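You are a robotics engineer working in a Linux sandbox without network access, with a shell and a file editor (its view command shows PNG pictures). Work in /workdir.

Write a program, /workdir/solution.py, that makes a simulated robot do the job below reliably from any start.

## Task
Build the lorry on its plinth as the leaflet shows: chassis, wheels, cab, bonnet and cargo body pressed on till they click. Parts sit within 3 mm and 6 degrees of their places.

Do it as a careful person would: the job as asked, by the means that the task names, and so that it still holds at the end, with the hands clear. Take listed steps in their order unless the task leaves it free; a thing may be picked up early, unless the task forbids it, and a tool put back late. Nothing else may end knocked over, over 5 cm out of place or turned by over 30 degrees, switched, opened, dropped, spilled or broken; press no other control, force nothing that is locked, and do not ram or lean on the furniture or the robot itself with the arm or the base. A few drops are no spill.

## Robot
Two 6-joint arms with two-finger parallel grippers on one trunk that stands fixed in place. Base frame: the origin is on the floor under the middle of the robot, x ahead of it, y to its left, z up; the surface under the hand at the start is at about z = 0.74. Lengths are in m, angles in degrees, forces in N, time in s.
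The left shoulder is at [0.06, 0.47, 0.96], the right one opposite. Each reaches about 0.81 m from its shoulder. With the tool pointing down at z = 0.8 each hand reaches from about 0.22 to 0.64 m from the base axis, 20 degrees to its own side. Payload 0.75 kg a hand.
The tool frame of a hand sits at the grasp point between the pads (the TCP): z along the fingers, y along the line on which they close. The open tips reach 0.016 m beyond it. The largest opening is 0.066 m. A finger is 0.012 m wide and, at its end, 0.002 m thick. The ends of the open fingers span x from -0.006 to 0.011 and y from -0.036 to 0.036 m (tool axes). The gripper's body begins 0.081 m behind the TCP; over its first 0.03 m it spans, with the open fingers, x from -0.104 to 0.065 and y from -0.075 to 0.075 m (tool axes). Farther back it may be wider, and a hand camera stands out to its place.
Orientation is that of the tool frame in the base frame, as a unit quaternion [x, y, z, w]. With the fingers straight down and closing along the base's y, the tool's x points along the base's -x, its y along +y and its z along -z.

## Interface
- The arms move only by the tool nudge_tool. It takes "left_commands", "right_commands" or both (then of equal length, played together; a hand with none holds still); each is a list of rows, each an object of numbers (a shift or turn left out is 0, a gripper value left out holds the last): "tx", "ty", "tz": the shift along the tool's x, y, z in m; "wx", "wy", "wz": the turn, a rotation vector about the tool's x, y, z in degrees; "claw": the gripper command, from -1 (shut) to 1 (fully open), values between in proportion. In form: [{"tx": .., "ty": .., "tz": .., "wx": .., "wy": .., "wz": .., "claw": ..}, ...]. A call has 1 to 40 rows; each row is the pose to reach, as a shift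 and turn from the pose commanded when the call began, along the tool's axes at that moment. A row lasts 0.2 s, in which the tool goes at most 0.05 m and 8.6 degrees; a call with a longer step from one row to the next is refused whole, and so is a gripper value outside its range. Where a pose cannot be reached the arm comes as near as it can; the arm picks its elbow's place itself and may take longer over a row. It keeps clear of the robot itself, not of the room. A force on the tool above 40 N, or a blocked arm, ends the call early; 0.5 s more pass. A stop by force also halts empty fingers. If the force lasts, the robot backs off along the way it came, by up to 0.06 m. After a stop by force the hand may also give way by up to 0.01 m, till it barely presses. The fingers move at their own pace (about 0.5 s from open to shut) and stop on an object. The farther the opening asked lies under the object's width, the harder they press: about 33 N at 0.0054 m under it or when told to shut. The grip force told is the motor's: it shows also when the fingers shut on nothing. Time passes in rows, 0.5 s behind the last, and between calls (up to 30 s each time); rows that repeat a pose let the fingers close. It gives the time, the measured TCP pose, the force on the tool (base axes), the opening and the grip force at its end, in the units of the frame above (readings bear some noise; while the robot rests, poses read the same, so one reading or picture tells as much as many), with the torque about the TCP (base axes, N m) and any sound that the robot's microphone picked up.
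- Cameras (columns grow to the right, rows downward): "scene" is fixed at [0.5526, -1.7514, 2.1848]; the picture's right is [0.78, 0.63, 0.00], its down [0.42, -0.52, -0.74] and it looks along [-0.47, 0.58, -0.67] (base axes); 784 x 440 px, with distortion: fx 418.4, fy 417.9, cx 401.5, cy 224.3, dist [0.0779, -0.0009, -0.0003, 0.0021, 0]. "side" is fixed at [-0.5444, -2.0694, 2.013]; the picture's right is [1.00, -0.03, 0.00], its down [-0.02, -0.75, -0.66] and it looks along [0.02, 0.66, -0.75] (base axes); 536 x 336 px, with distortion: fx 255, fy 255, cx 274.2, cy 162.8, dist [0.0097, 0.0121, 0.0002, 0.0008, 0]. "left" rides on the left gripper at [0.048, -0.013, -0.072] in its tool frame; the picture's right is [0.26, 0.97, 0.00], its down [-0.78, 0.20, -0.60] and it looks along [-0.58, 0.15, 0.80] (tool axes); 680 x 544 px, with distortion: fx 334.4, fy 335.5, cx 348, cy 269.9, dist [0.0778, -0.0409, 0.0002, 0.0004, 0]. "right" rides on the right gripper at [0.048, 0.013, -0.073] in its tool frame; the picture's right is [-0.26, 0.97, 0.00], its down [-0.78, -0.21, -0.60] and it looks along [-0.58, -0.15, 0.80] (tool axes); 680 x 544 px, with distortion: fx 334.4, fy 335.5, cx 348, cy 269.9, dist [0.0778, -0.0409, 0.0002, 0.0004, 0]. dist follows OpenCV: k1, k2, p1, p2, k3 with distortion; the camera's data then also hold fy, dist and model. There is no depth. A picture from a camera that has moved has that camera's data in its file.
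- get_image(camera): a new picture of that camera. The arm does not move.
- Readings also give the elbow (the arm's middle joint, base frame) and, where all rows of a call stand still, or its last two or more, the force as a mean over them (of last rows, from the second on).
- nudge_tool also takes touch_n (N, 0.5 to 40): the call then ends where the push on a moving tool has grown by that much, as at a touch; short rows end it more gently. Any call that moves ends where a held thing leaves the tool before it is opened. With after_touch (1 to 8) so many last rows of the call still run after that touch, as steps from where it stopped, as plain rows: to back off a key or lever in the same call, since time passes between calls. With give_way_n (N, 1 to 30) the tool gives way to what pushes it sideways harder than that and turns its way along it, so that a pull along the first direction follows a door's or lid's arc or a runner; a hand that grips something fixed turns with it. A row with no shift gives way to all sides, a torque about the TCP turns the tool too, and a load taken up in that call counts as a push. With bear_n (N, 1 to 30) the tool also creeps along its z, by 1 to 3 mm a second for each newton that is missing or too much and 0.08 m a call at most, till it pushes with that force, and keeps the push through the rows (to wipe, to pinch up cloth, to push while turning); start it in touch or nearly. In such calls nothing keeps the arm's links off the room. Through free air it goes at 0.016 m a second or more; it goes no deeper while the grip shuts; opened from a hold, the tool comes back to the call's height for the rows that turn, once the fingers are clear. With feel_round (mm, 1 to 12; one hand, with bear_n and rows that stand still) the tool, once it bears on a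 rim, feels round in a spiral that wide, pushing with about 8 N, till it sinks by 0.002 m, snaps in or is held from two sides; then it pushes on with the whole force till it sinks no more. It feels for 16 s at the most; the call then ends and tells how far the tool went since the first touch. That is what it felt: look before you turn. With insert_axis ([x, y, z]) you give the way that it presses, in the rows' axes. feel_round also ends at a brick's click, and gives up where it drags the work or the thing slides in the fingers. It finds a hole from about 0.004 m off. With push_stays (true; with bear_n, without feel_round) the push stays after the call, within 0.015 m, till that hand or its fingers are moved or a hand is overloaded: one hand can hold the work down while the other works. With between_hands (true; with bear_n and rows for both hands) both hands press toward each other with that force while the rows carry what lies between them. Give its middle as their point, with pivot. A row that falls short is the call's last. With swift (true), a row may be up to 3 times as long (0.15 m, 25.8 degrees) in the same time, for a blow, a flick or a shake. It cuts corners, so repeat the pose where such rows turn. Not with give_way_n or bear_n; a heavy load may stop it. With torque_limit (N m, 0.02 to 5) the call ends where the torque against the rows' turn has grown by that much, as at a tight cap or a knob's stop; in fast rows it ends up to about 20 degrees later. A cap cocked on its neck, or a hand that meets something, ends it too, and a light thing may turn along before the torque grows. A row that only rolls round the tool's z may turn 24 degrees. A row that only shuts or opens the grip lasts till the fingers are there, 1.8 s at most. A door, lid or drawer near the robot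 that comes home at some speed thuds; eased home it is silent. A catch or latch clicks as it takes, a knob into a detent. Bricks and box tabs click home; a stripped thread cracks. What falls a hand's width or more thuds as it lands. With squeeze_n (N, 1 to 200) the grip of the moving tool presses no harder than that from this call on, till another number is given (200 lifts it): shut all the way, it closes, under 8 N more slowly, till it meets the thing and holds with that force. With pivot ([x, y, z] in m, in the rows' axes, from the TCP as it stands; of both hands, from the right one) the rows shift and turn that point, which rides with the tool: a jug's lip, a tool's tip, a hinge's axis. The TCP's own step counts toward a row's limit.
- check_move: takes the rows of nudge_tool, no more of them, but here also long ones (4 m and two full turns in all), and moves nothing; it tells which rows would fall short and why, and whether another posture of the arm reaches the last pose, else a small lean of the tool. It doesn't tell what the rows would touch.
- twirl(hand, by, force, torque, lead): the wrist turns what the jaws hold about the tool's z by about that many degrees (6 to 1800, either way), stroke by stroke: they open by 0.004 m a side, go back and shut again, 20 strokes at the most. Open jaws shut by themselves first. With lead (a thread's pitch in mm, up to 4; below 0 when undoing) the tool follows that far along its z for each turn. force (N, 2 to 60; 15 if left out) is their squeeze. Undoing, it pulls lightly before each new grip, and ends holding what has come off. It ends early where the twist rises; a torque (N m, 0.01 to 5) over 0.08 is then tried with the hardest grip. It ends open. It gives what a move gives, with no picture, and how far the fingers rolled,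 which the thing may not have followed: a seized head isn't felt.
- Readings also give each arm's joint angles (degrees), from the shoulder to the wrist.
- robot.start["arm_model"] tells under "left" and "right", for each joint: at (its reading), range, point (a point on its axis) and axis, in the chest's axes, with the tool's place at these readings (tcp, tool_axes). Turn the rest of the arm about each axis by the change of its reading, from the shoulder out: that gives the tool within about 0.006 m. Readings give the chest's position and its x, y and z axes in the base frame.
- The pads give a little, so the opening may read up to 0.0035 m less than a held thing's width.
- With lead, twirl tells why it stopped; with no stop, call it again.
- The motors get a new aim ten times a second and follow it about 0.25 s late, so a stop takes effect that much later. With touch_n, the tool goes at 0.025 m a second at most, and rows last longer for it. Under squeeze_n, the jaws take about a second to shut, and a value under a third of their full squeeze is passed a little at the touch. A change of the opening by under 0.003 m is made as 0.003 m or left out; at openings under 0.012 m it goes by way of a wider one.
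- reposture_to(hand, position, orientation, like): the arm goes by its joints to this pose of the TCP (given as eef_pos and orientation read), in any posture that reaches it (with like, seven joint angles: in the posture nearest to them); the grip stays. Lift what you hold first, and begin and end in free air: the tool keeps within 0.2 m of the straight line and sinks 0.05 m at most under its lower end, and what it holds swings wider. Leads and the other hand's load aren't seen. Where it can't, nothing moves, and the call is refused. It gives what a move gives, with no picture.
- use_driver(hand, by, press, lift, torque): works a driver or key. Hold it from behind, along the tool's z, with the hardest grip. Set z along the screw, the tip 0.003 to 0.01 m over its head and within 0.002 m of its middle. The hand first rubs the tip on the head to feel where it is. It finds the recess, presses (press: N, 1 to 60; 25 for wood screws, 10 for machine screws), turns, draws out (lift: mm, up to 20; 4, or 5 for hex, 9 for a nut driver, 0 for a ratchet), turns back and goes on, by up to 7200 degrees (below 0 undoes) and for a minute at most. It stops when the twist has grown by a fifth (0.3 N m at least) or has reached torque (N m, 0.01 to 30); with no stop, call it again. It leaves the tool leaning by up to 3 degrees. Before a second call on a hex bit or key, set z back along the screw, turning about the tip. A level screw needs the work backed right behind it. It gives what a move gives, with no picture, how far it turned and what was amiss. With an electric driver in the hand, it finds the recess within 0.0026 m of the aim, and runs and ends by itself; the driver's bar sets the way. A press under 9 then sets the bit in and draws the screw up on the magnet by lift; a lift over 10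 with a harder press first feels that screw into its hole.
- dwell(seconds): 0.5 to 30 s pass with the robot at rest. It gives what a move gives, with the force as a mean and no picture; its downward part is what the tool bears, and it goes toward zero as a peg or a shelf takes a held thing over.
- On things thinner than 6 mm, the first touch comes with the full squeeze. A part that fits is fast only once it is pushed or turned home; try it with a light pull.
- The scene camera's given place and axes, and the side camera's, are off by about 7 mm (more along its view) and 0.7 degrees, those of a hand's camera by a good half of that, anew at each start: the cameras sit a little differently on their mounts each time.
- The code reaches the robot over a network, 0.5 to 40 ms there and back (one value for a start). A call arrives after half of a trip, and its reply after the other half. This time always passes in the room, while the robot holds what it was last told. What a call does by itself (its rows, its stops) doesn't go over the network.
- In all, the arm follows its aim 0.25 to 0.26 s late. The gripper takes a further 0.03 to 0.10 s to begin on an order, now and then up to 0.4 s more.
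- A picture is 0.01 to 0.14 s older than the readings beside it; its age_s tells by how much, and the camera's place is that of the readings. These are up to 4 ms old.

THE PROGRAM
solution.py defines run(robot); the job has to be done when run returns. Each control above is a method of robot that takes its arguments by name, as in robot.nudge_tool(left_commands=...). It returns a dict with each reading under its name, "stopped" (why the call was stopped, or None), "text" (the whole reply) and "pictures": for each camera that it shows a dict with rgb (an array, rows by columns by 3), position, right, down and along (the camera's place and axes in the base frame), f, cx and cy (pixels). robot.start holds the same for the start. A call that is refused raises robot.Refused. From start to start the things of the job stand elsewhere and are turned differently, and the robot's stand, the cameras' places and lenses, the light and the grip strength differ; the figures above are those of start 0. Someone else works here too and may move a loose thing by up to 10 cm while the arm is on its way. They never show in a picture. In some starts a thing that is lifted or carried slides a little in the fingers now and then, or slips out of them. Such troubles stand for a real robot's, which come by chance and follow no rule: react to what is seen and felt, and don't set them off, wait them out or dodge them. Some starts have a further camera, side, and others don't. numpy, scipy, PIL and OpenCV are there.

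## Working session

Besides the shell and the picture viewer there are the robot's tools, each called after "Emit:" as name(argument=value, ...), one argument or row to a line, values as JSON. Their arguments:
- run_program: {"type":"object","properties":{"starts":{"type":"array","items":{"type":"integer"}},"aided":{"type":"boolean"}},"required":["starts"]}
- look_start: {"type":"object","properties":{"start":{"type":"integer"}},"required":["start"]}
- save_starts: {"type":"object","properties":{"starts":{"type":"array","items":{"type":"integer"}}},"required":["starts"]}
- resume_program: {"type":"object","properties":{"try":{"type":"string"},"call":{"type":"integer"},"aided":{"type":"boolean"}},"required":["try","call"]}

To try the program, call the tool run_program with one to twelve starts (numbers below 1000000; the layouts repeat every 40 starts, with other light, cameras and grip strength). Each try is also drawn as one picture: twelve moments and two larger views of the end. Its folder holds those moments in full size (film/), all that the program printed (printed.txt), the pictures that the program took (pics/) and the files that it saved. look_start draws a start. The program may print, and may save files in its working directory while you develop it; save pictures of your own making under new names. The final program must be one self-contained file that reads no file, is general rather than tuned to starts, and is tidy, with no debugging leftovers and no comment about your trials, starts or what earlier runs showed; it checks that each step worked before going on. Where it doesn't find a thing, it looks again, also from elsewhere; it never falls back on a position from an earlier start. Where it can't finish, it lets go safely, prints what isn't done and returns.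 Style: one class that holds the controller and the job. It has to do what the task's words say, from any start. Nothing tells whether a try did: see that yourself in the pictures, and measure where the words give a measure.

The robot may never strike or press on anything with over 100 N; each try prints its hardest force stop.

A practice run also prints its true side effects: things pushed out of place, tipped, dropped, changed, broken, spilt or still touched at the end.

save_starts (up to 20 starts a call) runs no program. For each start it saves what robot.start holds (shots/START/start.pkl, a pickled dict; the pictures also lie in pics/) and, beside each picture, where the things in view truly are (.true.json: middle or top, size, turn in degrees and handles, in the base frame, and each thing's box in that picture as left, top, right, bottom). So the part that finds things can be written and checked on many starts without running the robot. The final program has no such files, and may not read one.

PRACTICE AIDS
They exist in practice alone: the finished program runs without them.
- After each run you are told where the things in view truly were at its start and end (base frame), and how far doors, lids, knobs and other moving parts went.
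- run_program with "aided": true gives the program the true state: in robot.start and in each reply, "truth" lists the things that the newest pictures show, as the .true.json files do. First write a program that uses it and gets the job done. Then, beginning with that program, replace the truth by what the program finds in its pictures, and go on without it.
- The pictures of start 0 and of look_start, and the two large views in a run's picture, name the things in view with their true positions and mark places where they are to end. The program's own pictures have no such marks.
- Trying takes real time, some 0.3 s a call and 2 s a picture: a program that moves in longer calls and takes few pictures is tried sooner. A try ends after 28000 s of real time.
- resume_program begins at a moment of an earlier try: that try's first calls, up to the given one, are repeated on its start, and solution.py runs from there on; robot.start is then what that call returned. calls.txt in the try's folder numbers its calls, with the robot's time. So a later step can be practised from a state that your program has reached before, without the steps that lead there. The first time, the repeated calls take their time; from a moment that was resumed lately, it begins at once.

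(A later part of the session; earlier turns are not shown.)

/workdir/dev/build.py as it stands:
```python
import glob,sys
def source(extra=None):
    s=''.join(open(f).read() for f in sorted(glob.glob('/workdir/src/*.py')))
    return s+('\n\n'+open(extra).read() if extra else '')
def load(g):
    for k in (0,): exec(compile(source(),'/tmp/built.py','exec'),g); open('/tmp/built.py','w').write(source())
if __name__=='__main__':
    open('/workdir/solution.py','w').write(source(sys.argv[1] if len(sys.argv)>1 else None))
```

```bash
cd /workdir; cat dev/harness.py; cat dev/seatgap.py; cat dev/py; cat dev/ed.py; cat /tmp/seats.py; cat /tmp/seats2.py
```

```text
import pickle, time, traceback
np.set_printoptions(precision=1, suppress=True, linewidth=200)
LIMIT = 12
SUBSETS = {}
KNOWN = {0: [0.338, 0.436, 0.99, 0.289, -0.012, 1.015], 1: [0.318, 0.361, 1.042, 0.399, -0.593, 0.937], 2: [0.353, 0.457, 0.99, 0.287, 0.037, 0.95], 3: [0.296, 0.422, 1.044, 0.287, 0.032, 0.95], 4: [0.394, 0.38, 1.005, 0.287, -0.046, 1.061], 5: [0.332, 0.351, 1.034, 0.286, 0.044, 0.95], 6: [0.334, 0.299, 1.028, 0.354, -0.01, 0.984], 7: [0.36, 0.453, 1.079, 0.409, -0.558, 0.938], 8: [0.32, 0.417, 1.03, 0.403, -0.581, 0.94], 9: [0.319, 0.448, 1.01, 0.286, 0.045, 0.95], 10: [0.321, 0.36, 1.007, 0.289, 0.017, 0.951], 11: [0.359, 0.295, 1.022, 0.353, 0.004, 0.98], 12: [0.413, 0.41, 0.996, 0.406, -0.571, 0.941], 13: [0.381, 0.439, 1.038, 0.402, -0.585, 0.938], 14: [0.348, 0.454, 1.045, 0.401, -0.587, 0.937], 15: [0.458, 0.386, 0.984, 0.353, -0.032, 1.03], 16: [0.423, 0.389, 0.981, 0.396, -0.604, 0.987], 17: [0.381, 0.377, 1.025, 0.29, 0.007, 1.007], 18: [0.35, 0.328, 0.981, 0.29, -0.006, 1.003], 19: [0.35, 0.416, 1.077, 0.29, 0.005, 1.04], 20: [0.378, 0.359, 0.998, 0.29, -0.006, 1.056], 21: [0.348, 0.363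, 1.007, 0.29, -0.016, 1.019], 22: [0.355, 0.449, 0.997, 0.287, 0.032, 0.95], 23: [0.371, 0.443, 0.976, 0.399, -0.594, 0.938], 24: [0.345, 0.346, 0.999, 0.396, -0.605, 0.975], 25: [0.371, 0.443, 0.989, 0.29, 0.001, 0.999], 26: [0.393, 0.433, 1.038, 0.399, -0.592, 0.938], 27: [0.442, 0.385, 1.049, 0.29, 0.008, 1.037], 28: [0.396, 0.432, 1.023, 0.287, 0.035, 0.95], 29: [0.307, 0.331, 1.072, 0.289, 0.006, 0.951], 30: [0.358, 0.421, 1.019, 0.4, -0.592, 0.94], 31: [0.348, 0.471, 1.045, 0.289, 0.018, 0.95], 32: [0.368, 0.32, 1.018, 0.35, -0.056, 1.02], 33: [0.364, 0.316, 0.976, 0.399, -0.595, 0.981], 34: [0.334, 0.332, 1.02, 0.288, -0.028, 1.022], 35: [0.296, 0.345, 1.077, 0.394, -0.606, 0.942], 36: [0.444, 0.358, 1.024, 0.391, -0.616, 0.959], 37: [0.26, 0.4, 0.982, 0.41, -0.561, 0.962], 38: [0.401, 0.403, 1.036, 0.353, -0.028, 0.99], 39: [0.342, 0.346, 0.988, 0.29, 0.006, 1.049]}
class Logged:
    def __init__(s, robot, log): s.robot, s.log, s.start, s.Refused, s.n, s.t, s.calls, s.pictures, s.truth, s.last = robot, log, robot.start, robot.Refused, 0, 0, [], {}, {}, []
    def __getattr__(s, name):
        def call(**k):
            r = getattr(s.robot, name)(**k); s.n += 1
            if r.get('truth'): s.last = r['truth'] if isinstance(r['truth'], list) else next((v for v in r['truth'].values() if isinstance(v, list)), [])
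            if name == 'get_image':
                s.pictures[k['camera']] = r['pictures'][k['camera']]
                if 'heard' in r['text']: s.log('  #%d image %s' % (s.n, r['text']))
                return r
            s.t = r.get('time', s.t)
            hands = [h for h in ('left', 'right') if h + '_commands' in k or k.get('hand') == h]
            s.calls.append((s.n, name, k, {a: b for a, b in r.items() if a not in ('pictures', 'truth')}))
            if name == 'dwell' and 'heard' not in r['text']: return r
            if name == 'nudge_tool' and max(len(k.get(h + '_commands', [])) for h in hands) == 1 and 'heard' not in r['text'] and not r['stopped']: return r
            extra = [l for l in r['text'].splitlines() if not l.startswith(('time', 'left', 'right', 'chest'))]
            s.log('  #%d %s %s %s' % (s.n, name[:6], ' '.join('%s n%d %s F%s w%.1f g%.0f' % (h[0], len(k.get(h + '_commands', [])),
                  np.array([k[h + '_commands'][-1][a] * 1e3 for a in ('tx', 'ty', 'tz')]) if h + '_commands' in k else '', np.array(r[h + '_force']), r[h + '_gripper_width'] * 1e3, r[h + '_grip_force']) for h in hands),
                  {a: b for a, b in k.items() if a not in ('left_commands', 'right_commands', 'position', 'orientation', 'like', 'hand')} or '') + ' | '.join(extra))
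            return r
        return call
class Dev(LorryBuilder):
    def __init__(s, robot):
        s.file = open('log.txt', 'w'); s.k = 0; s.tag = 'survey'; s.store = open('views.pkl', 'wb'); s.servo = open('servo.pkl', 'wb')
        super().__init__(Logged(robot, s.write))
    def skips(s, index):
        p = np.r_[s.robot.start['left_eef_pos'], s.robot.start['right_eef_pos']]; k = min(KNOWN, key=lambda k: np.abs(p - KNOWN[k]).max())
        return index not in SUBSETS.get(k, range(20))
    def write(s, text): s.file.write(text + '\n'); s.file.flush()
    def note(s, text, v=None):
        s.write('%5.0f %s: %s %s' % (s.robot.t, s.tag, text, '' if v is None else '%s %s' % (v[:3] * 1e3, np.degrees(v[3:]))))
        if text.startswith(('before', 'crept', 'result')) and s.robot.last:
            out = []
            for b in (s.parts[int(s.tag.split()[0])], s.plinth):
                c = [x for x in s.robot.last if 'centre' in x and b.kind[:4].replace('tank', 'fuel') in x['name'].replace('cab roof', 'roof').replace('cab', 'cab ')]
                if c:
                    x = min(c, key=lambda x: np.linalg.norm(x['centre'] - s.middle(b))); out.append(((s.middle(b) - x['centre']) * 1e3, x.get('tilt')))
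            if len(out) == 2: s.write('        truth: est-true rel. plinth %s tilt %s (plinth %s)' % (out[0][0] - out[1][0], out[0][1], out[1][0]))
    def setback(s, e):
        s.setbacks = getattr(s, 'setbacks', 0) + 1
        s.note('SETBACK %r' % e); s.write(''.join(traceback.format_tb(e.__traceback__)[-4:]) if type(e) is not RuntimeError else '    at ' + '>'.join(f.name for f in traceback.extract_tb(e.__traceback__)))
        if s.setbacks >= LIMIT: raise SystemError('too many setbacks')
    def judge(s, body, fits, margin):
        super().judge(body, fits, margin)
        s.note('judge %s found %s sure %s at %s up %s | ' % (body.kind, body.found, body.sure, s.middle(body) * 1e3, np.round(body.T[2, :3] * 10)) + ' '.join('%.0f(c%.0f s%.2f n%d)' % (f.rating, f.colours, f.score, f.seen) for f in fits))
    def shove(s, slab, goal):
        s.note('shove ' + slab.kind, gap(slab.T, goal)); super().shove(slab, goal); s.note('shoved', gap(goal, slab.T))
    def snapshot(s):
        return dict(bodies=[(b.kind, b.T.copy(), b.found, None if b.parent is None else getattr(b.parent, 'name', None) or [x is b.parent for x in s.bodies].index(True)) for b in s.bodies],
                    cal=[a.calibration.copy() for a in s.arms], reply={k: v for k, v in s.reply.items() if k != 'pictures'}, cov=np.float32(s.covariance.diagonal()))
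    def trace(s, left, aside, load, keenness, stuck): s.traced.append((left * 1e3, np.linalg.norm(aside) * 1e3, load, keenness, stuck, *aside * 1e3))
    def creep(s, *a):
        s.traced = []
        try: super().creep(*a)
        finally:
            t = np.array(s.traced); pickle.dump((s.tag, s.robot.n, t), s.servo); s.servo.flush(); e = max(1, len(t) // 14)
            s.write('  creep e%.0f n%d (left/aside/press) ' % (a[-1] * 1e3, len(t)) + ' '.join('%.1f/%.1f/%.0f' % tuple(r[:3]) for r in t[::-1][::e][::-1]))
    def search(s, body, views):
        score, T = body.score, body.T; super().search(body, views); s.note('search %s from %.2f' % (body.kind, score), gap(T, body.T))
    def look(s, arms):
        views = super().look(arms)
        for view in views:
            s.k += 1; view.k = s.k; pic = dict(s.robot.pictures[view.arm.name]); pic['rgb'] = s.robot.n
            pickle.dump((view.arm.name, pic, s.snapshot(), s.tag), s.store); s.store.flush()
        return views
    def observe(s, arms, *a, **k):
        tools, held, plinth = [s.tool(arm) for arm in arms], arms[0].held, s.plinth.T; T = held and held.T
        views = super().observe(arms, *a, **k)
        for view in views:
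            items, owners = s.scene(view); im = np.ascontiguousarray((255 * np.clip(view.rgb / 255, 0, 1) ** 0.75).astype(np.uint8)[..., ::-1])
            e = outline(view, items, [i for i, o in enumerate(owners) if o is not None], 4.0)
            for (u, v), i in zip(e.uv, e.item): im[int(v + .5), int(u + .5)] = (0, 255, 255) if owners[i] is held else (255, 0, 255)
            cv2.putText(im, '%d %s' % (view.k, s.tag), (5, 535), 0, 0.7, (0, 255, 0), 2); cv2.imwrite('ov%03d.jpg' % view.k, im, [1, 85])
        mm = np.array([1e3] * 3 + [57.3] * 3)
        s.write('  look %s tool %s plinth %s ' % ([v.k for v in views], gap(tools[0], s.tool(arms[0]))[:3] * 1e3, (gap(plinth, s.plinth.T) * mm)[[0, 1, 5]])
                + ('hand %s ' % (gap(T @ inverse(T), held.T @ inverse(T)) * mm) if held else '') + ' '.join('%s:%.2f/%d' % (b.kind[:4], b.score, b.seen) for b in s.bodies if b.found and b.seen > 40 and (not b.fitted or b.score < 0.45)))
        return views
    def finish(s):
        pickle.dump(s.robot.calls, open('calls.pkl', 'wb'))
exec(open('/workdir/dev/replay.py').read())
b=state(11); b.plinth.T=pose((0.42,0.07,TABLE))
for index in (10,11):
    for i,p in enumerate(b.parts[:index]):
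        T=b.place(i); p.parent=b.carrier(i); p.T=inverse(b.where(p.parent))@T
    body=b.parts[index]; g=body.form.grasps; goal=b.place(index); out=goal[:3,2]*0.078
    ends=b.both_ratings(body,goal,out,DROP_PLAY); items=b.obstacles([body]); levels=np.arange(0,0.05,0.003)
    for arm,e in zip(b.arms,ends):
        for k in np.flatnonzero(np.isfinite(e.costs)):
            rear=PASSAGES[index][2]/1000*(levels>0.012)
            T=goal@pose(np.outer(levels,Z)+np.outer(rear,X))@g.tools[k]
            gaps=b.room(arm,b.joints(arm,T),g.widths[k],items,0.006)
            print(index,arm.name,k,'pinch',apply(g.tools[k],PINCH_POINT)*1e3,'z',np.round(g.tools[k][:3,2],2),'x',np.round(g.tools[k][2,0],1),'cost %.1f+%.1f'%(e.costs[k],g.costs[k]),'min %.1f at %d, end %.1f'%(gaps.min()*1e3,levels[gaps.argmin()]*1e3,gaps[0]*1e3))
#!/bin/sh
cd /workdir/dev; OMP_NUM_THREADS=1 PYTHONPATH=/workdir/dev:$PYTHONPATH python3 "$@"
def sub(path, old, new, count=1):
    path='/workdir/src/'+path if '/' not in path else path
    s=open(path).read()
    assert s.count(old)>=1, (path, old[:70])
    open(path,'w').write(s.replace(old,new) if count==0 else s.replace(old,new,count))
def between(path, a, b, new):
    path='/workdir/src/'+path if '/' not in path else path
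    s=open(path).read(); i=s.index(a); j=s.index(b,i) if b else len(s)
    open(path,'w').write(s[:i]+new+s[j:])
import re,glob,sys,pickle,numpy as np
sys.path.insert(0,'/workdir/dev')
import build; build.load(globals())
np.set_printoptions(precision=1,suppress=True,linewidth=220)
num=lambda s:np.array([float(x) for x in re.findall(r'-?\d+\.?\d*',s)])
rows=[]
for f in sorted(glob.glob('/workdir/runs/0*/log.txt')):
    if not int(sys.argv[1])<=int(f.split('/')[3][:3])<=int(sys.argv[2]): continue
    L=open(f).read().splitlines()
    if not any('seat: before' in l for l in L): continue
    V=[]; fh=open(f.replace('log.txt','views.pkl'),'rb')
    while 1:
        try: V.append(pickle.load(fh))
        except EOFError: break
    cur=None; look=None
    for l in L:
        m=re.match(r'  look \[([\d, ]+)\]',l)
        if m:
            look=int(num(m.group(1))[0]); h=re.search(r'hand \[(.*?)\]',l)
            if cur and h: cur['turn'].append(num(h.group(1))[4])
        m=re.match(r' *\d+ (1[01]) seat: (\w+)(.*)',l)
        if l.startswith('  creep') and cur: cur['n'].append(int(l.split()[2][1:]))
        if not m: continue
        if m.group(2)=='before' and not cur:
            name,pic,snap,tag=V[look-1]; T=inverse(snap['bodies'][3+int(m.group(1))][1])
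            cur=dict(f=f.split('/')[3],step=m.group(1),arm=name,T=T,x=snap['bodies'][2][1][:2,3],turn=[],n=[],h=[])
        if cur and m.group(2)=='crept': cur['h'].append(num(m.group(3))[2])
        if cur and m.group(2) in('result','SETBACK'):
            T=cur['T']; tilt=np.degrees(np.arctan2(T[0,2],-T[2,2]))
            rows.append((T[0,0]>0,tilt,'%s %s %5s cam %s tilt %4.0f pinch %s plinth %s creeps %s h %s turn %.0f %s'%(cur['f'],cur['step'],cur['arm'],'rear ' if T[0,0]>0 else 'front',tilt,apply(T,PINCH_POINT)[::2]*1e3,np.round(cur['x']*1e3),cur['n'],np.array(cur['h']),sum(cur['turn']),m.group(3)[:60] if m.group(2)=='SETBACK' else ''))); cur=None
for r in sorted(rows): print(r[2])
import re,glob,sys,pickle,numpy as np
np.set_printoptions(precision=1,suppress=True,linewidth=250)
num=lambda s:np.array([float(x) for x in re.findall(r'-?\d+\.?\d*',s)])
for f in sorted(glob.glob('/workdir/runs/03[2-5]*/log.txt')):
    L=open(f).read().splitlines()
    if not any('seat: before' in l for l in L): continue
    V=[]; fh=open(f.replace('log.txt','views.pkl'),'rb')
    while 1:
        try: V.append(pickle.load(fh))
        except EOFError: break
    C={c[0]:c for c in pickle.load(open(f.replace('log.txt','calls.pkl'),'rb'))}
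    prev=None
    for l in L:
        m=re.match(r'  look \[([\d, ]+)\]',l)
        if m: look=int(num(m.group(1))[0])
        m=re.match(r' *\d+ (1[01]) seat: (\w+)(.*)',l)
        if not m: continue
        if m.group(2)=='crept': prev=(look,num(m.group(3))) if num(m.group(3))[2]>8 else None
        if m.group(2)=='before' and prev and num(m.group(3))[2]<30:
            name=V[look-1][0]; n0,n1=V[prev[0]-1][1]['rgb'],V[look-1][1]['rgb']
            P=[np.array(C[n][3][name+'_eef_pos'])*1e3 for n in range(n0-2,n1) if n in C]
            print(f.split('/')[3],m.group(1),name[0],' '.join(str(p-P[0]+prev[1][:3]-[0,0,13]) for p in P[:-1]),'seen',num(m.group(3))[:3]-[0,0,13]); prev=None
```

```bash
cd /workdir; ls runs | tail -60 | tr '\n' ' '; for s in 90 93 94; do echo == $s; cat runs/042_start$s/printed.txt; done; for d in runs/041_* runs/042_*; do echo $d $(grep -c Setback $d/printed.txt) $(tail -1 $d/calls.txt | cut -c1-60); done
```

```text
031_start2 032_start1 032_start12 032_start19 032_start2 033_start40 033_start43 033_start45 033_start48 033_start49 033_start55 033_start56 033_start57 034_start0 034_start15 034_start20 034_start3 034_start5 034_start8 035_start58 035_start61 035_start62 035_start63 035_start64 035_start65 035_start68 035_start70 036_start71 036_start72 036_start73 036_start74 036_start75 036_start77 036_start78 036_start79 037_start77 038_start57 038_start63 038_start75 038_start77 039_start63 039_start77 040_start63 040_start77 041_start80 041_start81 041_start82 041_start83 041_start84 041_start85 041_start86 041_start87 042_start88 042_start89 042_start90 042_start91 042_start92 042_start93 042_start94 042_start95 == 90
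Setback: stopped in row 13 (left hand): the held thing left the tool; the commanded pose is now the measured one
Setback: the chassis is nowhere to be seen
Setback: the chassis is nowhere to be seen
Setback: the chassis is nowhere to be seen
Setback: the chassis is nowhere to be seen
Setback: the chassis is nowhere to be seen
Setback: the chassis is nowhere to be seen
Setback: the chassis is nowhere to be seen
Not done: step 1 (chassis), step 2 (wheel), step 3 (wheel), step 4 (wheel), step 5 (wheel), step 6 (radiator), step 7 (engine), step 8 (cab), step 9 (bonnet), step 10 (steering), step 11 (seat), step 12 (seat), step 13 (windscreen), step 14 (roof), step 15 (tank), step 16 (cargo), step 17 (drum), step 18 (drum), step 19 (wheel), step 20 (tailgate)
== 93
Setback: the seat does not go down
Setback: the seat sits badly in the fingers
Setback: the seat does not go down
Setback: the fingers cannot get at the roof
The lorry is built.
== 94
Setback: the seat has caught on something
Setback: the seat sits badly in the fingers
The lorry is built.
runs/041_start80 1 1998 2621.9 s dwell
runs/041_start81 0 1908 2445.3 s dwell
runs/041_start82 3 2251 2846.8 s dwell
runs/041_start83 0 1815 2380.4 s nudge_tool
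runs/041_start84 0 1718 2410.5 s dwell
runs/041_start85 0 1743 2211.0 s nudge_tool
runs/041_start86 1 2074 2795.4 s dwell
runs/041_start87 0 1796 2286.2 s dwell
runs/042_start88 2 2264 2812.9 s dwell
runs/042_start89 1 1878 2375.4 s dwell
runs/042_start90 8 565 1801.1 s dwell
runs/042_start91 2 2304 3193.9 s dwell
runs/042_start92 0 1893 2525.9 s nudge_tool
runs/042_start93 4 2775 3451.4 s dwell
runs/042_start94 2 2359 2910.6 s dwell
runs/042_start95 2 1996 2831.6 s dwell
```

```bash
cd /workdir; ls dev /tmp/*.png | tr '\n' ' '; ls runs | head -20 | tr '\n' ' '; ls runs/001*/pics runs/002*/pics | head -60 | tr '\n' ' '; dev/py seatgap.py
```

```text
/tmp/a.png /tmp/b.png /tmp/f.png /tmp/l.png /tmp/last.png /tmp/ov.png /tmp/ov1.png /tmp/ov2.png /tmp/p.png /tmp/pick.png /tmp/r.png /tmp/s1.png /tmp/sheet.png /tmp/strip.png  dev: an1.py an10.py an2.py an3.py an4.py an5.py an6.py an7.py an8.py an9.py ba.py bak band.py base0.py build.py cache cam.py chk_find.py chk_plan.py descent.py dims.py drumfit.py drumfit2.py drumfit3.py drumfit4.py dry.py e10.py e8.py e9.py ed.py edge2.py edge_stats.py eng.py f16.py fake.py final.py fitcal.py fric.py grip0.py grip1.py harness.py heights.py jt.py kin.py lg.sh m0.py masks5.pkl mk.sh models.py mount.py mount2.py ov.py params.json plot.py pushtest.py py q10.py q11.py q12.py q13.py q14.py q15.py q16.py q9.py replay.py rerun.py resid.py seatgap.py sep.py servo.py sheet.py show.py sm.sh snap.py state5.pkl stiff.py t_exp.py t_id.py t_job.py t_noise.py t_servo.py t_settle.py t_survey.py testA.py tone_stats.py truth.py up.py zoom.py zoomraw.py zs.py 002_start1 004_start0 005_start3 006_start3 007_start5 008_start5 009_start5 010_start11 010_start13 010_start17 010_start20 010_start24 010_start27 010_start28 010_start3 010_start31 010_start36 010_start39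 010_start6 011_start28 runs/002_start1/pics: 000_left.png 000_scene.png 10 left 185 pinch [ 5.2  0.  36. ] z [ 0.79  0.   -0.61] x 0.8 cost 3.5+0.6 min 0.4 at 21, end 0.4
10 left 186 pinch [ 5.2  0.  36. ] z [ 0.71  0.   -0.71] x 0.7 cost 3.4+0.6 min -0.5 at 15, end 0.4
10 left 212 pinch [ 2.4  0.  34. ] z [ 0.71  0.   -0.71] x -0.7 cost 3.0+0.4 min 0.4 at 21, end 0.8
10 left 213 pinch [ 2.4  0.  34. ] z [ 0.61  0.   -0.79] x -0.6 cost 3.2+0.4 min -0.2 at 15, end 0.3
10 left 237 pinch [ 2.4  0.  34. ] z [ 0.79  0.   -0.61] x 0.8 cost 2.4+0.4 min 1.3 at 15, end 1.8
10 left 238 pinch [ 2.4  0.  34. ] z [ 0.71  0.   -0.71] x 0.7 cost 2.3+0.4 min 0.5 at 15, end 1.6
10 left 239 pinch [ 2.4  0.  34. ] z [ 0.61  0.   -0.79] x 0.6 cost 2.8+0.4 min 0.3 at 21, end 0.8
10 left 240 pinch [ 2.4  0.  34. ] z [ 0.5   0.   -0.87] x 0.5 cost 3.1+0.4 min -0.0 at 15, end 0.3
10 left 241 pinch [ 2.4  0.  34. ] z [ 0.38  0.   -0.92] x 0.4 cost 3.3+0.4 min -1.1 at 18, end 0.0
10 right 185 pinch [ 5.2  0.  36. ] z [ 0.79  0.   -0.61] x 0.8 cost 3.9+0.6 min 0.3 at 0, end 0.3
10 right 186 pinch [ 5.2  0.  36. ] z [ 0.71  0.   -0.71] x 0.7 cost 3.7+0.6 min -0.5 at 15, end 0.3
10 right 212 pinch [ 2.4  0.  34. ] z [ 0.71  0.   -0.71] x -0.7 cost 3.4+0.4 min 0.3 at 15, end 0.8
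10 right 213 pinch [ 2.4  0.  34. ] z [ 0.61  0.   -0.79] x -0.6 cost 3.7+0.4 min -0.2 at 18, end 0.3
10 right 237 pinch [ 2.4  0.  34. ] z [ 0.79  0.   -0.61] x 0.8 cost 2.7+0.4 min 1.3 at 21, end 1.8
10 right 238 pinch [ 2.4  0.  34. ] z [ 0.71  0.   -0.71] x 0.7 cost 2.7+0.4 min 0.5 at 21, end 1.6
10 right 239 pinch [ 2.4  0.  34. ] z [ 0.61  0.   -0.79] x 0.6 cost 3.3+0.4 min 0.3 at 15, end 0.8
10 right 240 pinch [ 2.4  0.  34. ] z [ 0.5   0.   -0.87] x 0.5 cost 3.8+0.4 min -0.0 at 18, end 0.3
11 left 185 pinch [ 5.2  0.  36. ] z [ 0.79  0.   -0.61] x 0.8 cost 3.6+0.6 min 0.3 at 3, end 0.3
11 left 186 pinch [ 5.2  0.  36. ] z [ 0.71  0.   -0.71] x 0.7 cost 3.4+0.6 min 0.3 at 0, end 0.3
11 left 212 pinch [ 2.4  0.  34. ] z [ 0.71  0.   -0.71] x -0.7 cost 3.0+0.4 min 0.8 at 0, end 0.8
11 left 213 pinch [ 2.4  0.  34. ] z [ 0.61  0.   -0.79] x -0.6 cost 3.2+0.4 min 0.3 at 0, end 0.3
11 left 237 pinch [ 2.4  0.  34. ] z [ 0.79  0.   -0.61] x 0.8 cost 2.4+0.4 min 1.8 at 6, end 1.8
11 left 238 pinch [ 2.4  0.  34. ] z [ 0.71  0.   -0.71] x 0.7 cost 2.4+0.4 min 1.6 at 0, end 1.6
11 left 239 pinch [ 2.4  0.  34. ] z [ 0.61  0.   -0.79] x 0.6 cost 2.8+0.4 min 0.8 at 0, end 0.8
11 left 240 pinch [ 2.4  0.  34. ] z [ 0.5   0.   -0.87] x 0.5 cost 3.0+0.4 min 0.3 at 0, end 0.3
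11 left 241 pinch [ 2.4  0.  34. ] z [ 0.38  0.   -0.92] x 0.4 cost 3.3+0.4 min 0.0 at 0, end 0.0
11 right 185 pinch [ 5.2  0.  36. ] z [ 0.79  0.   -0.61] x 0.8 cost 5.1+0.6 min 0.3 at 12, end 0.3
11 right 186 pinch [ 5.2  0.  36. ] z [ 0.71  0.   -0.71] x 0.7 cost 5.8+0.6 min 0.3 at 0, end 0.3
11 right 237 pinch [ 2.4  0.  34. ] z [ 0.79  0.   -0.61] x 0.8 cost 3.8+0.4 min 1.8 at 12, end 1.8
11 right 238 pinch [ 2.4  0.  34. ] z [ 0.71  0.   -0.71] x 0.7 cost 4.5+0.4 min 1.6 at 12, end 1.6ls: cannot access 'runs/001*/pics': No such file or directory
```

```bash
cd /workdir; ls -la --time-style=full-iso /tmp/*.png; ls runs/002_start1 runs/002_start1/* | head -40; ls . shots shots/0 shots/0/* start0/* dev/cache | head -120 | tr '\n' ' '; df -h /workdir | tail -1
```

```text
-rw-r--r-- 1 agent agent 1195202 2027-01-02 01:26:40.202913861 +0000 /tmp/a.png
-rw-r--r-- 1 agent agent 1440181 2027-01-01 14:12:07.965434633 +0000 /tmp/b.png
-rw-r--r-- 1 agent agent 1750118 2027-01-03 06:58:58.715709124 +0000 /tmp/f.png
-rw-r--r-- 1 agent agent 1875862 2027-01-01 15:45:50.521640133 +0000 /tmp/l.png
-rw-r--r-- 1 agent agent 1961220 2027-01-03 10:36:58.067164376 +0000 /tmp/last.png
-rw-r--r-- 1 agent agent 1291538 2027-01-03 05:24:21.615501630 +0000 /tmp/ov.png
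-rw-r--r-- 1 agent agent 1591400 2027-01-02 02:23:16.218122627 +0000 /tmp/ov1.png
-rw-r--r-- 1 agent agent  270652 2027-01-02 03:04:23.855128173 +0000 /tmp/ov2.png
-rw-r--r-- 1 agent agent  152274 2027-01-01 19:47:55.018170992 +0000 /tmp/p.png
-rw-r--r-- 1 agent agent 2357165 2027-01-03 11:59:20.203372827 +0000 /tmp/pick.png
-rw-r--r-- 1 agent agent 2587934 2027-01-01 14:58:11.269535630 +0000 /tmp/r.png
-rw-r--r-- 1 agent agent 1185244 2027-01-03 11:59:19.821954252 +0000 /tmp/s1.png
-rw-r--r-- 1 agent agent 2383973 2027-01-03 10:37:20.411165318 +0000 /tmp/sheet.png
-rw-r--r-- 1 agent agent 4595182 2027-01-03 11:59:05.827372220 +0000 /tmp/strip.png
runs/002_start1:
pics

runs/002_start1/pics:
000_left.png
000_scene.png
shots/0/start.pkl  .: NOTES.md __pycache__ dev pics runs shots solution.py src start0  dev/cache: state11.pkl state13.pkl state3.pkl state5.pkl state6.pkl  shots: 0 1 10 11 12 13 14 15 16 17 18 19 2 20 21 22 23 24 25 26 27 28 29 3 30 31 32 33 34 35 36 37 38 39 4 5 6 7 8 9  shots/0: pics start.pkl  shots/0/pics: 000_left.json 000_left.png 000_left.true.json 000_right.json 000_right.png 000_right.true.json 000_scene.json 000_scene.png 000_scene.true.json 000_side.json 000_side.png 000_side.true.json  start0/pics: 000_left.json 000_left.png 000_right.json 000_right.png 000_scene.json 000_scene.png 000_side.json 000_side.png /dev/vda        252G  6.3G   75G   8% /
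```

```bash
cd /workdir; ls pics | head -50 | tr '\n' ' '
```

```text
(no output)
```

```bash
cd /workdir; ls -R runs/006_start3 | head -80 | tr '\n' ' '; python3 /tmp/seats.py 29 40
```

```text
runs/006_start3: calls.txt film.png log.pkl printed.txt solution.py 033_start40 11  left cam front tilt   37 pinch [ 3.9 33.7] plinth [404. 106.] creeps [49, 150, 29, 30] h [12.2  5.8 13.2 13.3] turn -2  RuntimeError('the seat does not go down') 
030_start42 10  left cam front tilt   43 pinch [ 4.8 38.3] plinth [380.  73.] creeps [47, 36] h [11.2  7.8] turn -37  RuntimeError('the seat sits badly in the fingers') 
030_start42 10  left cam front tilt   44 pinch [ 5.8 37.3] plinth [380.  73.] creeps [50, 20] h [8.3 9.3] turn -39  RuntimeError('the seat sits badly in the fingers') 
030_start59 10  left cam front tilt   44 pinch [ 4.6 38.7] plinth [381.  99.] creeps [85, 29] h [13.4  1.2] turn -1 
030_start44 10  left cam front tilt   44 pinch [ 5.2 38.8] plinth [385.  75.] creeps [143] h [16.9] turn 1  RuntimeError('the seat has caught on something') 
030_start44 10  left cam front tilt   45 pinch [ 5.7 38.1] plinth [385.  75.] creeps [105, 109, 102] h [17.2 11.4  0.9] turn 0 
030_start47 10  left cam front tilt   45 pinch [ 4.8 38.5] plinth [379.  86.] creeps [116, 19, 17, 40] h [14.4 12.2 12.1  1. ] turn -2 
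030_start42 10  left cam front tilt   45 pinch [ 5.9 37.6] plinth [380.  74.] creeps [118, 21] h [14.4  6.7] turn -27  RuntimeError('the seat sits badly in the fingers') 
035_start61 10  left cam rear  tilt   23 pinch [ 1.5 35. ] plinth [390.  81.] creeps [43, 22] h [11.2 -0.4] turn -0 
035_start63 10  left cam rear  tilt   23 pinch [ 3.6 35. ] plinth [388.  76.] creeps [46, 20] h [12.   0.7] turn -0 
034_start0 10  left cam rear  tilt   28 pinch [ 1.8 35. ] plinth [386. 108.] creeps [47, 32] h [11.8  0.1] turn -0 
032_start19 10  left cam rear  tilt   30 pinch [ 3.5 35.9] plinth [381.  98.] creeps [46, 20] h [10.9 -0.3] turn -1 
033_start45 10  left cam rear  tilt   30 pinch [ 2.4 33.6] plinth [402. 108.] creeps [40, 29] h [10.7  0.4] turn -0 
033_start49 11  left cam rear  tilt   30 pinch [ 2.3 35.2] plinth [379.  91.] creeps [46, 25] h [10.7 -0.2] turn -2 
033_start40 11  left cam rear  tilt   30 pinch [ 3.4 33.6] plinth [405. 105.] creeps [50, 78, 27] h [11.3  5.4 -0.1] turn -2 
033_start45 11  left cam rear  tilt   30 pinch [ 2.8 34.2] plinth [402. 108.] creeps [51, 38] h [11.7  0.1] turn -1 
033_start40 10  left cam rear  tilt   30 pinch [ 2.5 34.4] plinth [403. 107.] creeps [48, 35] h [12. -0.] turn -0 
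033_start55 10  left cam rear  tilt   30 pinch [ 3.5 33.6] plinth [377.  66.] creeps [50, 132] h [10.1  0. ] turn 0 
033_start49 10  left cam rear  tilt   30 pinch [ 3.2 34.7] plinth [378.  92.] creeps [45, 118] h [10.3 -0.4] turn -0 
035_start65 11  left cam rear  tilt   30 pinch [ 3.1 34.8] plinth [387.  79.] creeps [53, 23] h [11.1 -0.1] turn -0 
032_start19 11  left cam rear  tilt   30 pinch [ 3.  33.9] plinth [380.  98.] creeps [46, 18] h [11.1 -0.4] turn -1 
032_start1 11  left cam rear  tilt   30 pinch [ 3.1 35.6] plinth [385.  78.] creeps [47, 50] h [12.2  0.3] turn -2 
032_start2 11  left cam rear  tilt   30 pinch [ 3.5 35.9] plinth [380.  74.] creeps [50, 20] h [12.8  0.2] turn -1 
032_start2 10  left cam rear  tilt   31 pinch [ 3.6 34.7] plinth [380.  74.] creeps [49, 22] h [12.8  0.7] turn -0 
034_start0 11  left cam rear  tilt   31 pinch [ 2.9 35.4] plinth [387. 108.] creeps [50, 103, 31] h [9.8 2.7 2.3] turn -0 
033_start40 11  left cam rear  tilt   31 pinch [ 3.8 34.7] plinth [404. 106.] creeps [50, 160, 124, 83] h [11.   5.8  5.7  6.6] turn -3  RuntimeError('the seat does not go down') 
035_start63 11  left cam rear  tilt   31 pinch [ 3.5 35.3] plinth [388.  75.] creeps [46, 22] h [11.  -0.6] turn -1 
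033_start56 10  left cam rear  tilt   31 pinch [ 2.6 33.8] plinth [390.  79.] creeps [48, 37] h [11.7  0.6] turn 0 
033_start57 10  left cam rear  tilt   31 pinch [ 3.3 36. ] plinth [384.  54.] creeps [45, 115] h [12.5  1.3] turn 0 
032_start1 10  left cam rear  tilt   31 pinch [ 2.8 35.2] plinth [385.  79.] creeps [49, 70] h [10.7 -0.4] turn -0 
034_start15 10  left cam rear  tilt   31 pinch [ 1.2 35.8] plinth [387.  72.] creeps [49, 27] h [11.  -0.1] turn -2 
030_start59 10  left cam rear  tilt   35 pinch [ 4.2 41.1] plinth [381. 100.] creeps [51, 18, 17, 20] h [10.5 12.2 12.2 12.1] turn 0  RuntimeError('the seat does not go down') 
030_start41 10  left cam rear  tilt   36 pinch [ 4.6 40.1] plinth [385.  80.] creeps [59, 46] h [14.3  1.1] turn -1  RuntimeError('no way to press') 
030_start54 10 right cam rear  tilt   37 pinch [ 5.3 39.6] plinth [379.  81.] creeps [64, 59] h [8.2 1.6] turn -0 
030_start42 11  left cam rear  tilt   38 pinch [ 3.9 38.8] plinth [380.  74.] creeps [50, 25] h [10.5  0.1] turn -1 
030_start42 10  left cam rear  tilt   38 pinch [ 4.1 38.7] plinth [380.  74.] creeps [50, 17] h [10.4  0.9] turn -1  RuntimeError('no way to press') 
030_start59 11  left cam rear  tilt   38 pinch [ 3.8 38.3] plinth [381.  99.] creeps [59, 25] h [10.   0.1] turn -0 
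030_start47 11  left cam rear  tilt   38 pinch [ 4.2 38.7] plinth [379.  85.] creeps [55, 49] h [11.1  1.7] turn -4 
030_start47 10  left cam rear  tilt   38 pinch [ 4.  39.8] plinth [379.  86.] creeps [58] h [11.8] turn 0  RuntimeError('the seat has caught on something') 
030_start54 11  left cam rear  tilt   38 pinch [ 3.8 40.3] plinth [379.  81.] creeps [51, 33] h [10.8 -0.5] turn -1 
030_start69 11  left cam rear  tilt   38 pinch [ 5.2 40.5] plinth [375.  49.] creeps [50, 121] h [9.4 1.2] turn -2 
030_start69 10  left cam rear  tilt   38 pinch [ 3.6 39. ] plinth [375.  49.] creeps [113, 18] h [16.7  1.4] turn 0 
030_start41 11  left cam rear  tilt   38 pinch [ 5.4 39.3] plinth [385.  79.] creeps [55, 26] h [10.9 -0.7] turn -1 
030_start44 11  left cam rear  tilt   38 pinch [ 3.3 40. ] plinth [388.  69.] creeps [54, 33] h [11.2  0. ] turn -4 
033_start56 11 right cam rear  tilt   43 pinch [ 4.  34.7] plinth [390.  79.] creeps [40, 22] h [11.4  0.1] turn -1 
033_start57 11 right cam rear  tilt   45 pinch [ 3.6 33.3] plinth [385.  54.] creeps [42, 16] h [11.6  0.3] turn -0 
034_start15 11  left cam rear  tilt   45 pinch [ 3.7 34.9] plinth [388.  70.] creeps [47, 21] h [11.3  0.1] turn -2 
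035_start70 11  left cam rear  tilt   45 pinch [ 2.4 32.9] plinth [385.  80.] creeps [54, 20] h [10.   0.4] turn -2 
035_start68 11  left cam rear  tilt   45 pinch [ 2.7 33.2] plinth [374.  56.] creeps [49, 19] h [11.3  0.4] turn -2 
035_start62 10  left cam rear  tilt   45 pinch [ 2.7 34.1] plinth [385.  79.] creeps [51, 22] h [11.7  0.4] turn -1 
035_start64 10  left cam rear  tilt   45 pinch [ 2.6 34.5] plinth [385.  81.] creeps [51, 25] h [11.3  0.1] turn -0 
035_start68 10  left cam rear  tilt   45 pinch [ 2.6 33.6] plinth [374.  57.] creeps [47, 32] h [12.3  0.3] turn -2 
035_start65 10  left cam rear  tilt   46 pinch [ 2.5 33.7] plinth [386.  79.] creeps [48, 20] h [11.5  0.1] turn -1 
035_start61 11  left cam rear  tilt   46 pinch [ 2.9 35. ] plinth [390.  81.] creeps [49, 22] h [11.7  0.2] turn -0 
033_start55 11 right cam rear  tilt   46 pinch [ 2.5 34.6] plinth [378.  66.] creeps [45, 22] h [11.6 -0.8] turn -1 
035_start64 11 right cam rear  tilt   46 pinch [ 1.9 34.9] plinth [385.  80.] creeps [41, 22] h [11.3  0. ] turn -1 
030_start54 10 right cam rear  tilt   46 pinch [ 4.4 39.5] plinth [379.  81.] creeps [] h [] turn 0  RuntimeError('the seat has caught on something') 
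035_start62 11  left cam rear  tilt   46 pinch [ 2.7 36.2] plinth [386.  78.] creeps [48, 25] h [11.6  0.6] turn -1 
035_start58 11  left cam rear  tilt   47 pinch [ 1.5 36.2] plinth [386.  80.] creeps [54, 23] h [12.3 -0.1] turn -1 
035_start58 10  left cam rear  tilt   47 pinch [ 1.1 35.9] plinth [386.  80.] creeps [49, 23] h [11.2  0.5] turn -0 
035_start70 10  left cam rear  tilt   47 pinch [ 0.8 35.3] plinth [384.  82.] creeps [50, 21] h [11.3  0.3] turn -3 
```

```bash
cd /workdir; python3 - <<'E'
import pickle,numpy as np,cv2
L=pickle.load(open('runs/006_start3/log.pkl','rb'))
print(type(L),len(L))
ims=[]
def walk(x):
    if isinstance(x,np.ndarray) and x.ndim==3: ims.append(x)
    elif isinstance(x,dict): [walk(v) for v in x.values()]
    elif isinstance(x,(list,tuple)): [walk(v) for v in x]
walk(L); ims=[i for i in ims if i.shape==ims[-1].shape]; print(len(ims))
sm=[cv2.putText(cv2.resize(i,(340,272)),str(k),(5,25),0,0.8,(255,0,0),2) for k,i in enumerate(ims)]
while len(sm)%5: sm.append(sm[0]*0)
cv2.imwrite('/tmp/a.png',np.vstack([np.hstack(sm[k:k+5]) for k in range(0,len(sm),5)])[...,::-1])
pickle.dump(ims,open('/tmp/leaf.pkl','wb'))
E
```

```text
<class 'tuple'> 2
20
```

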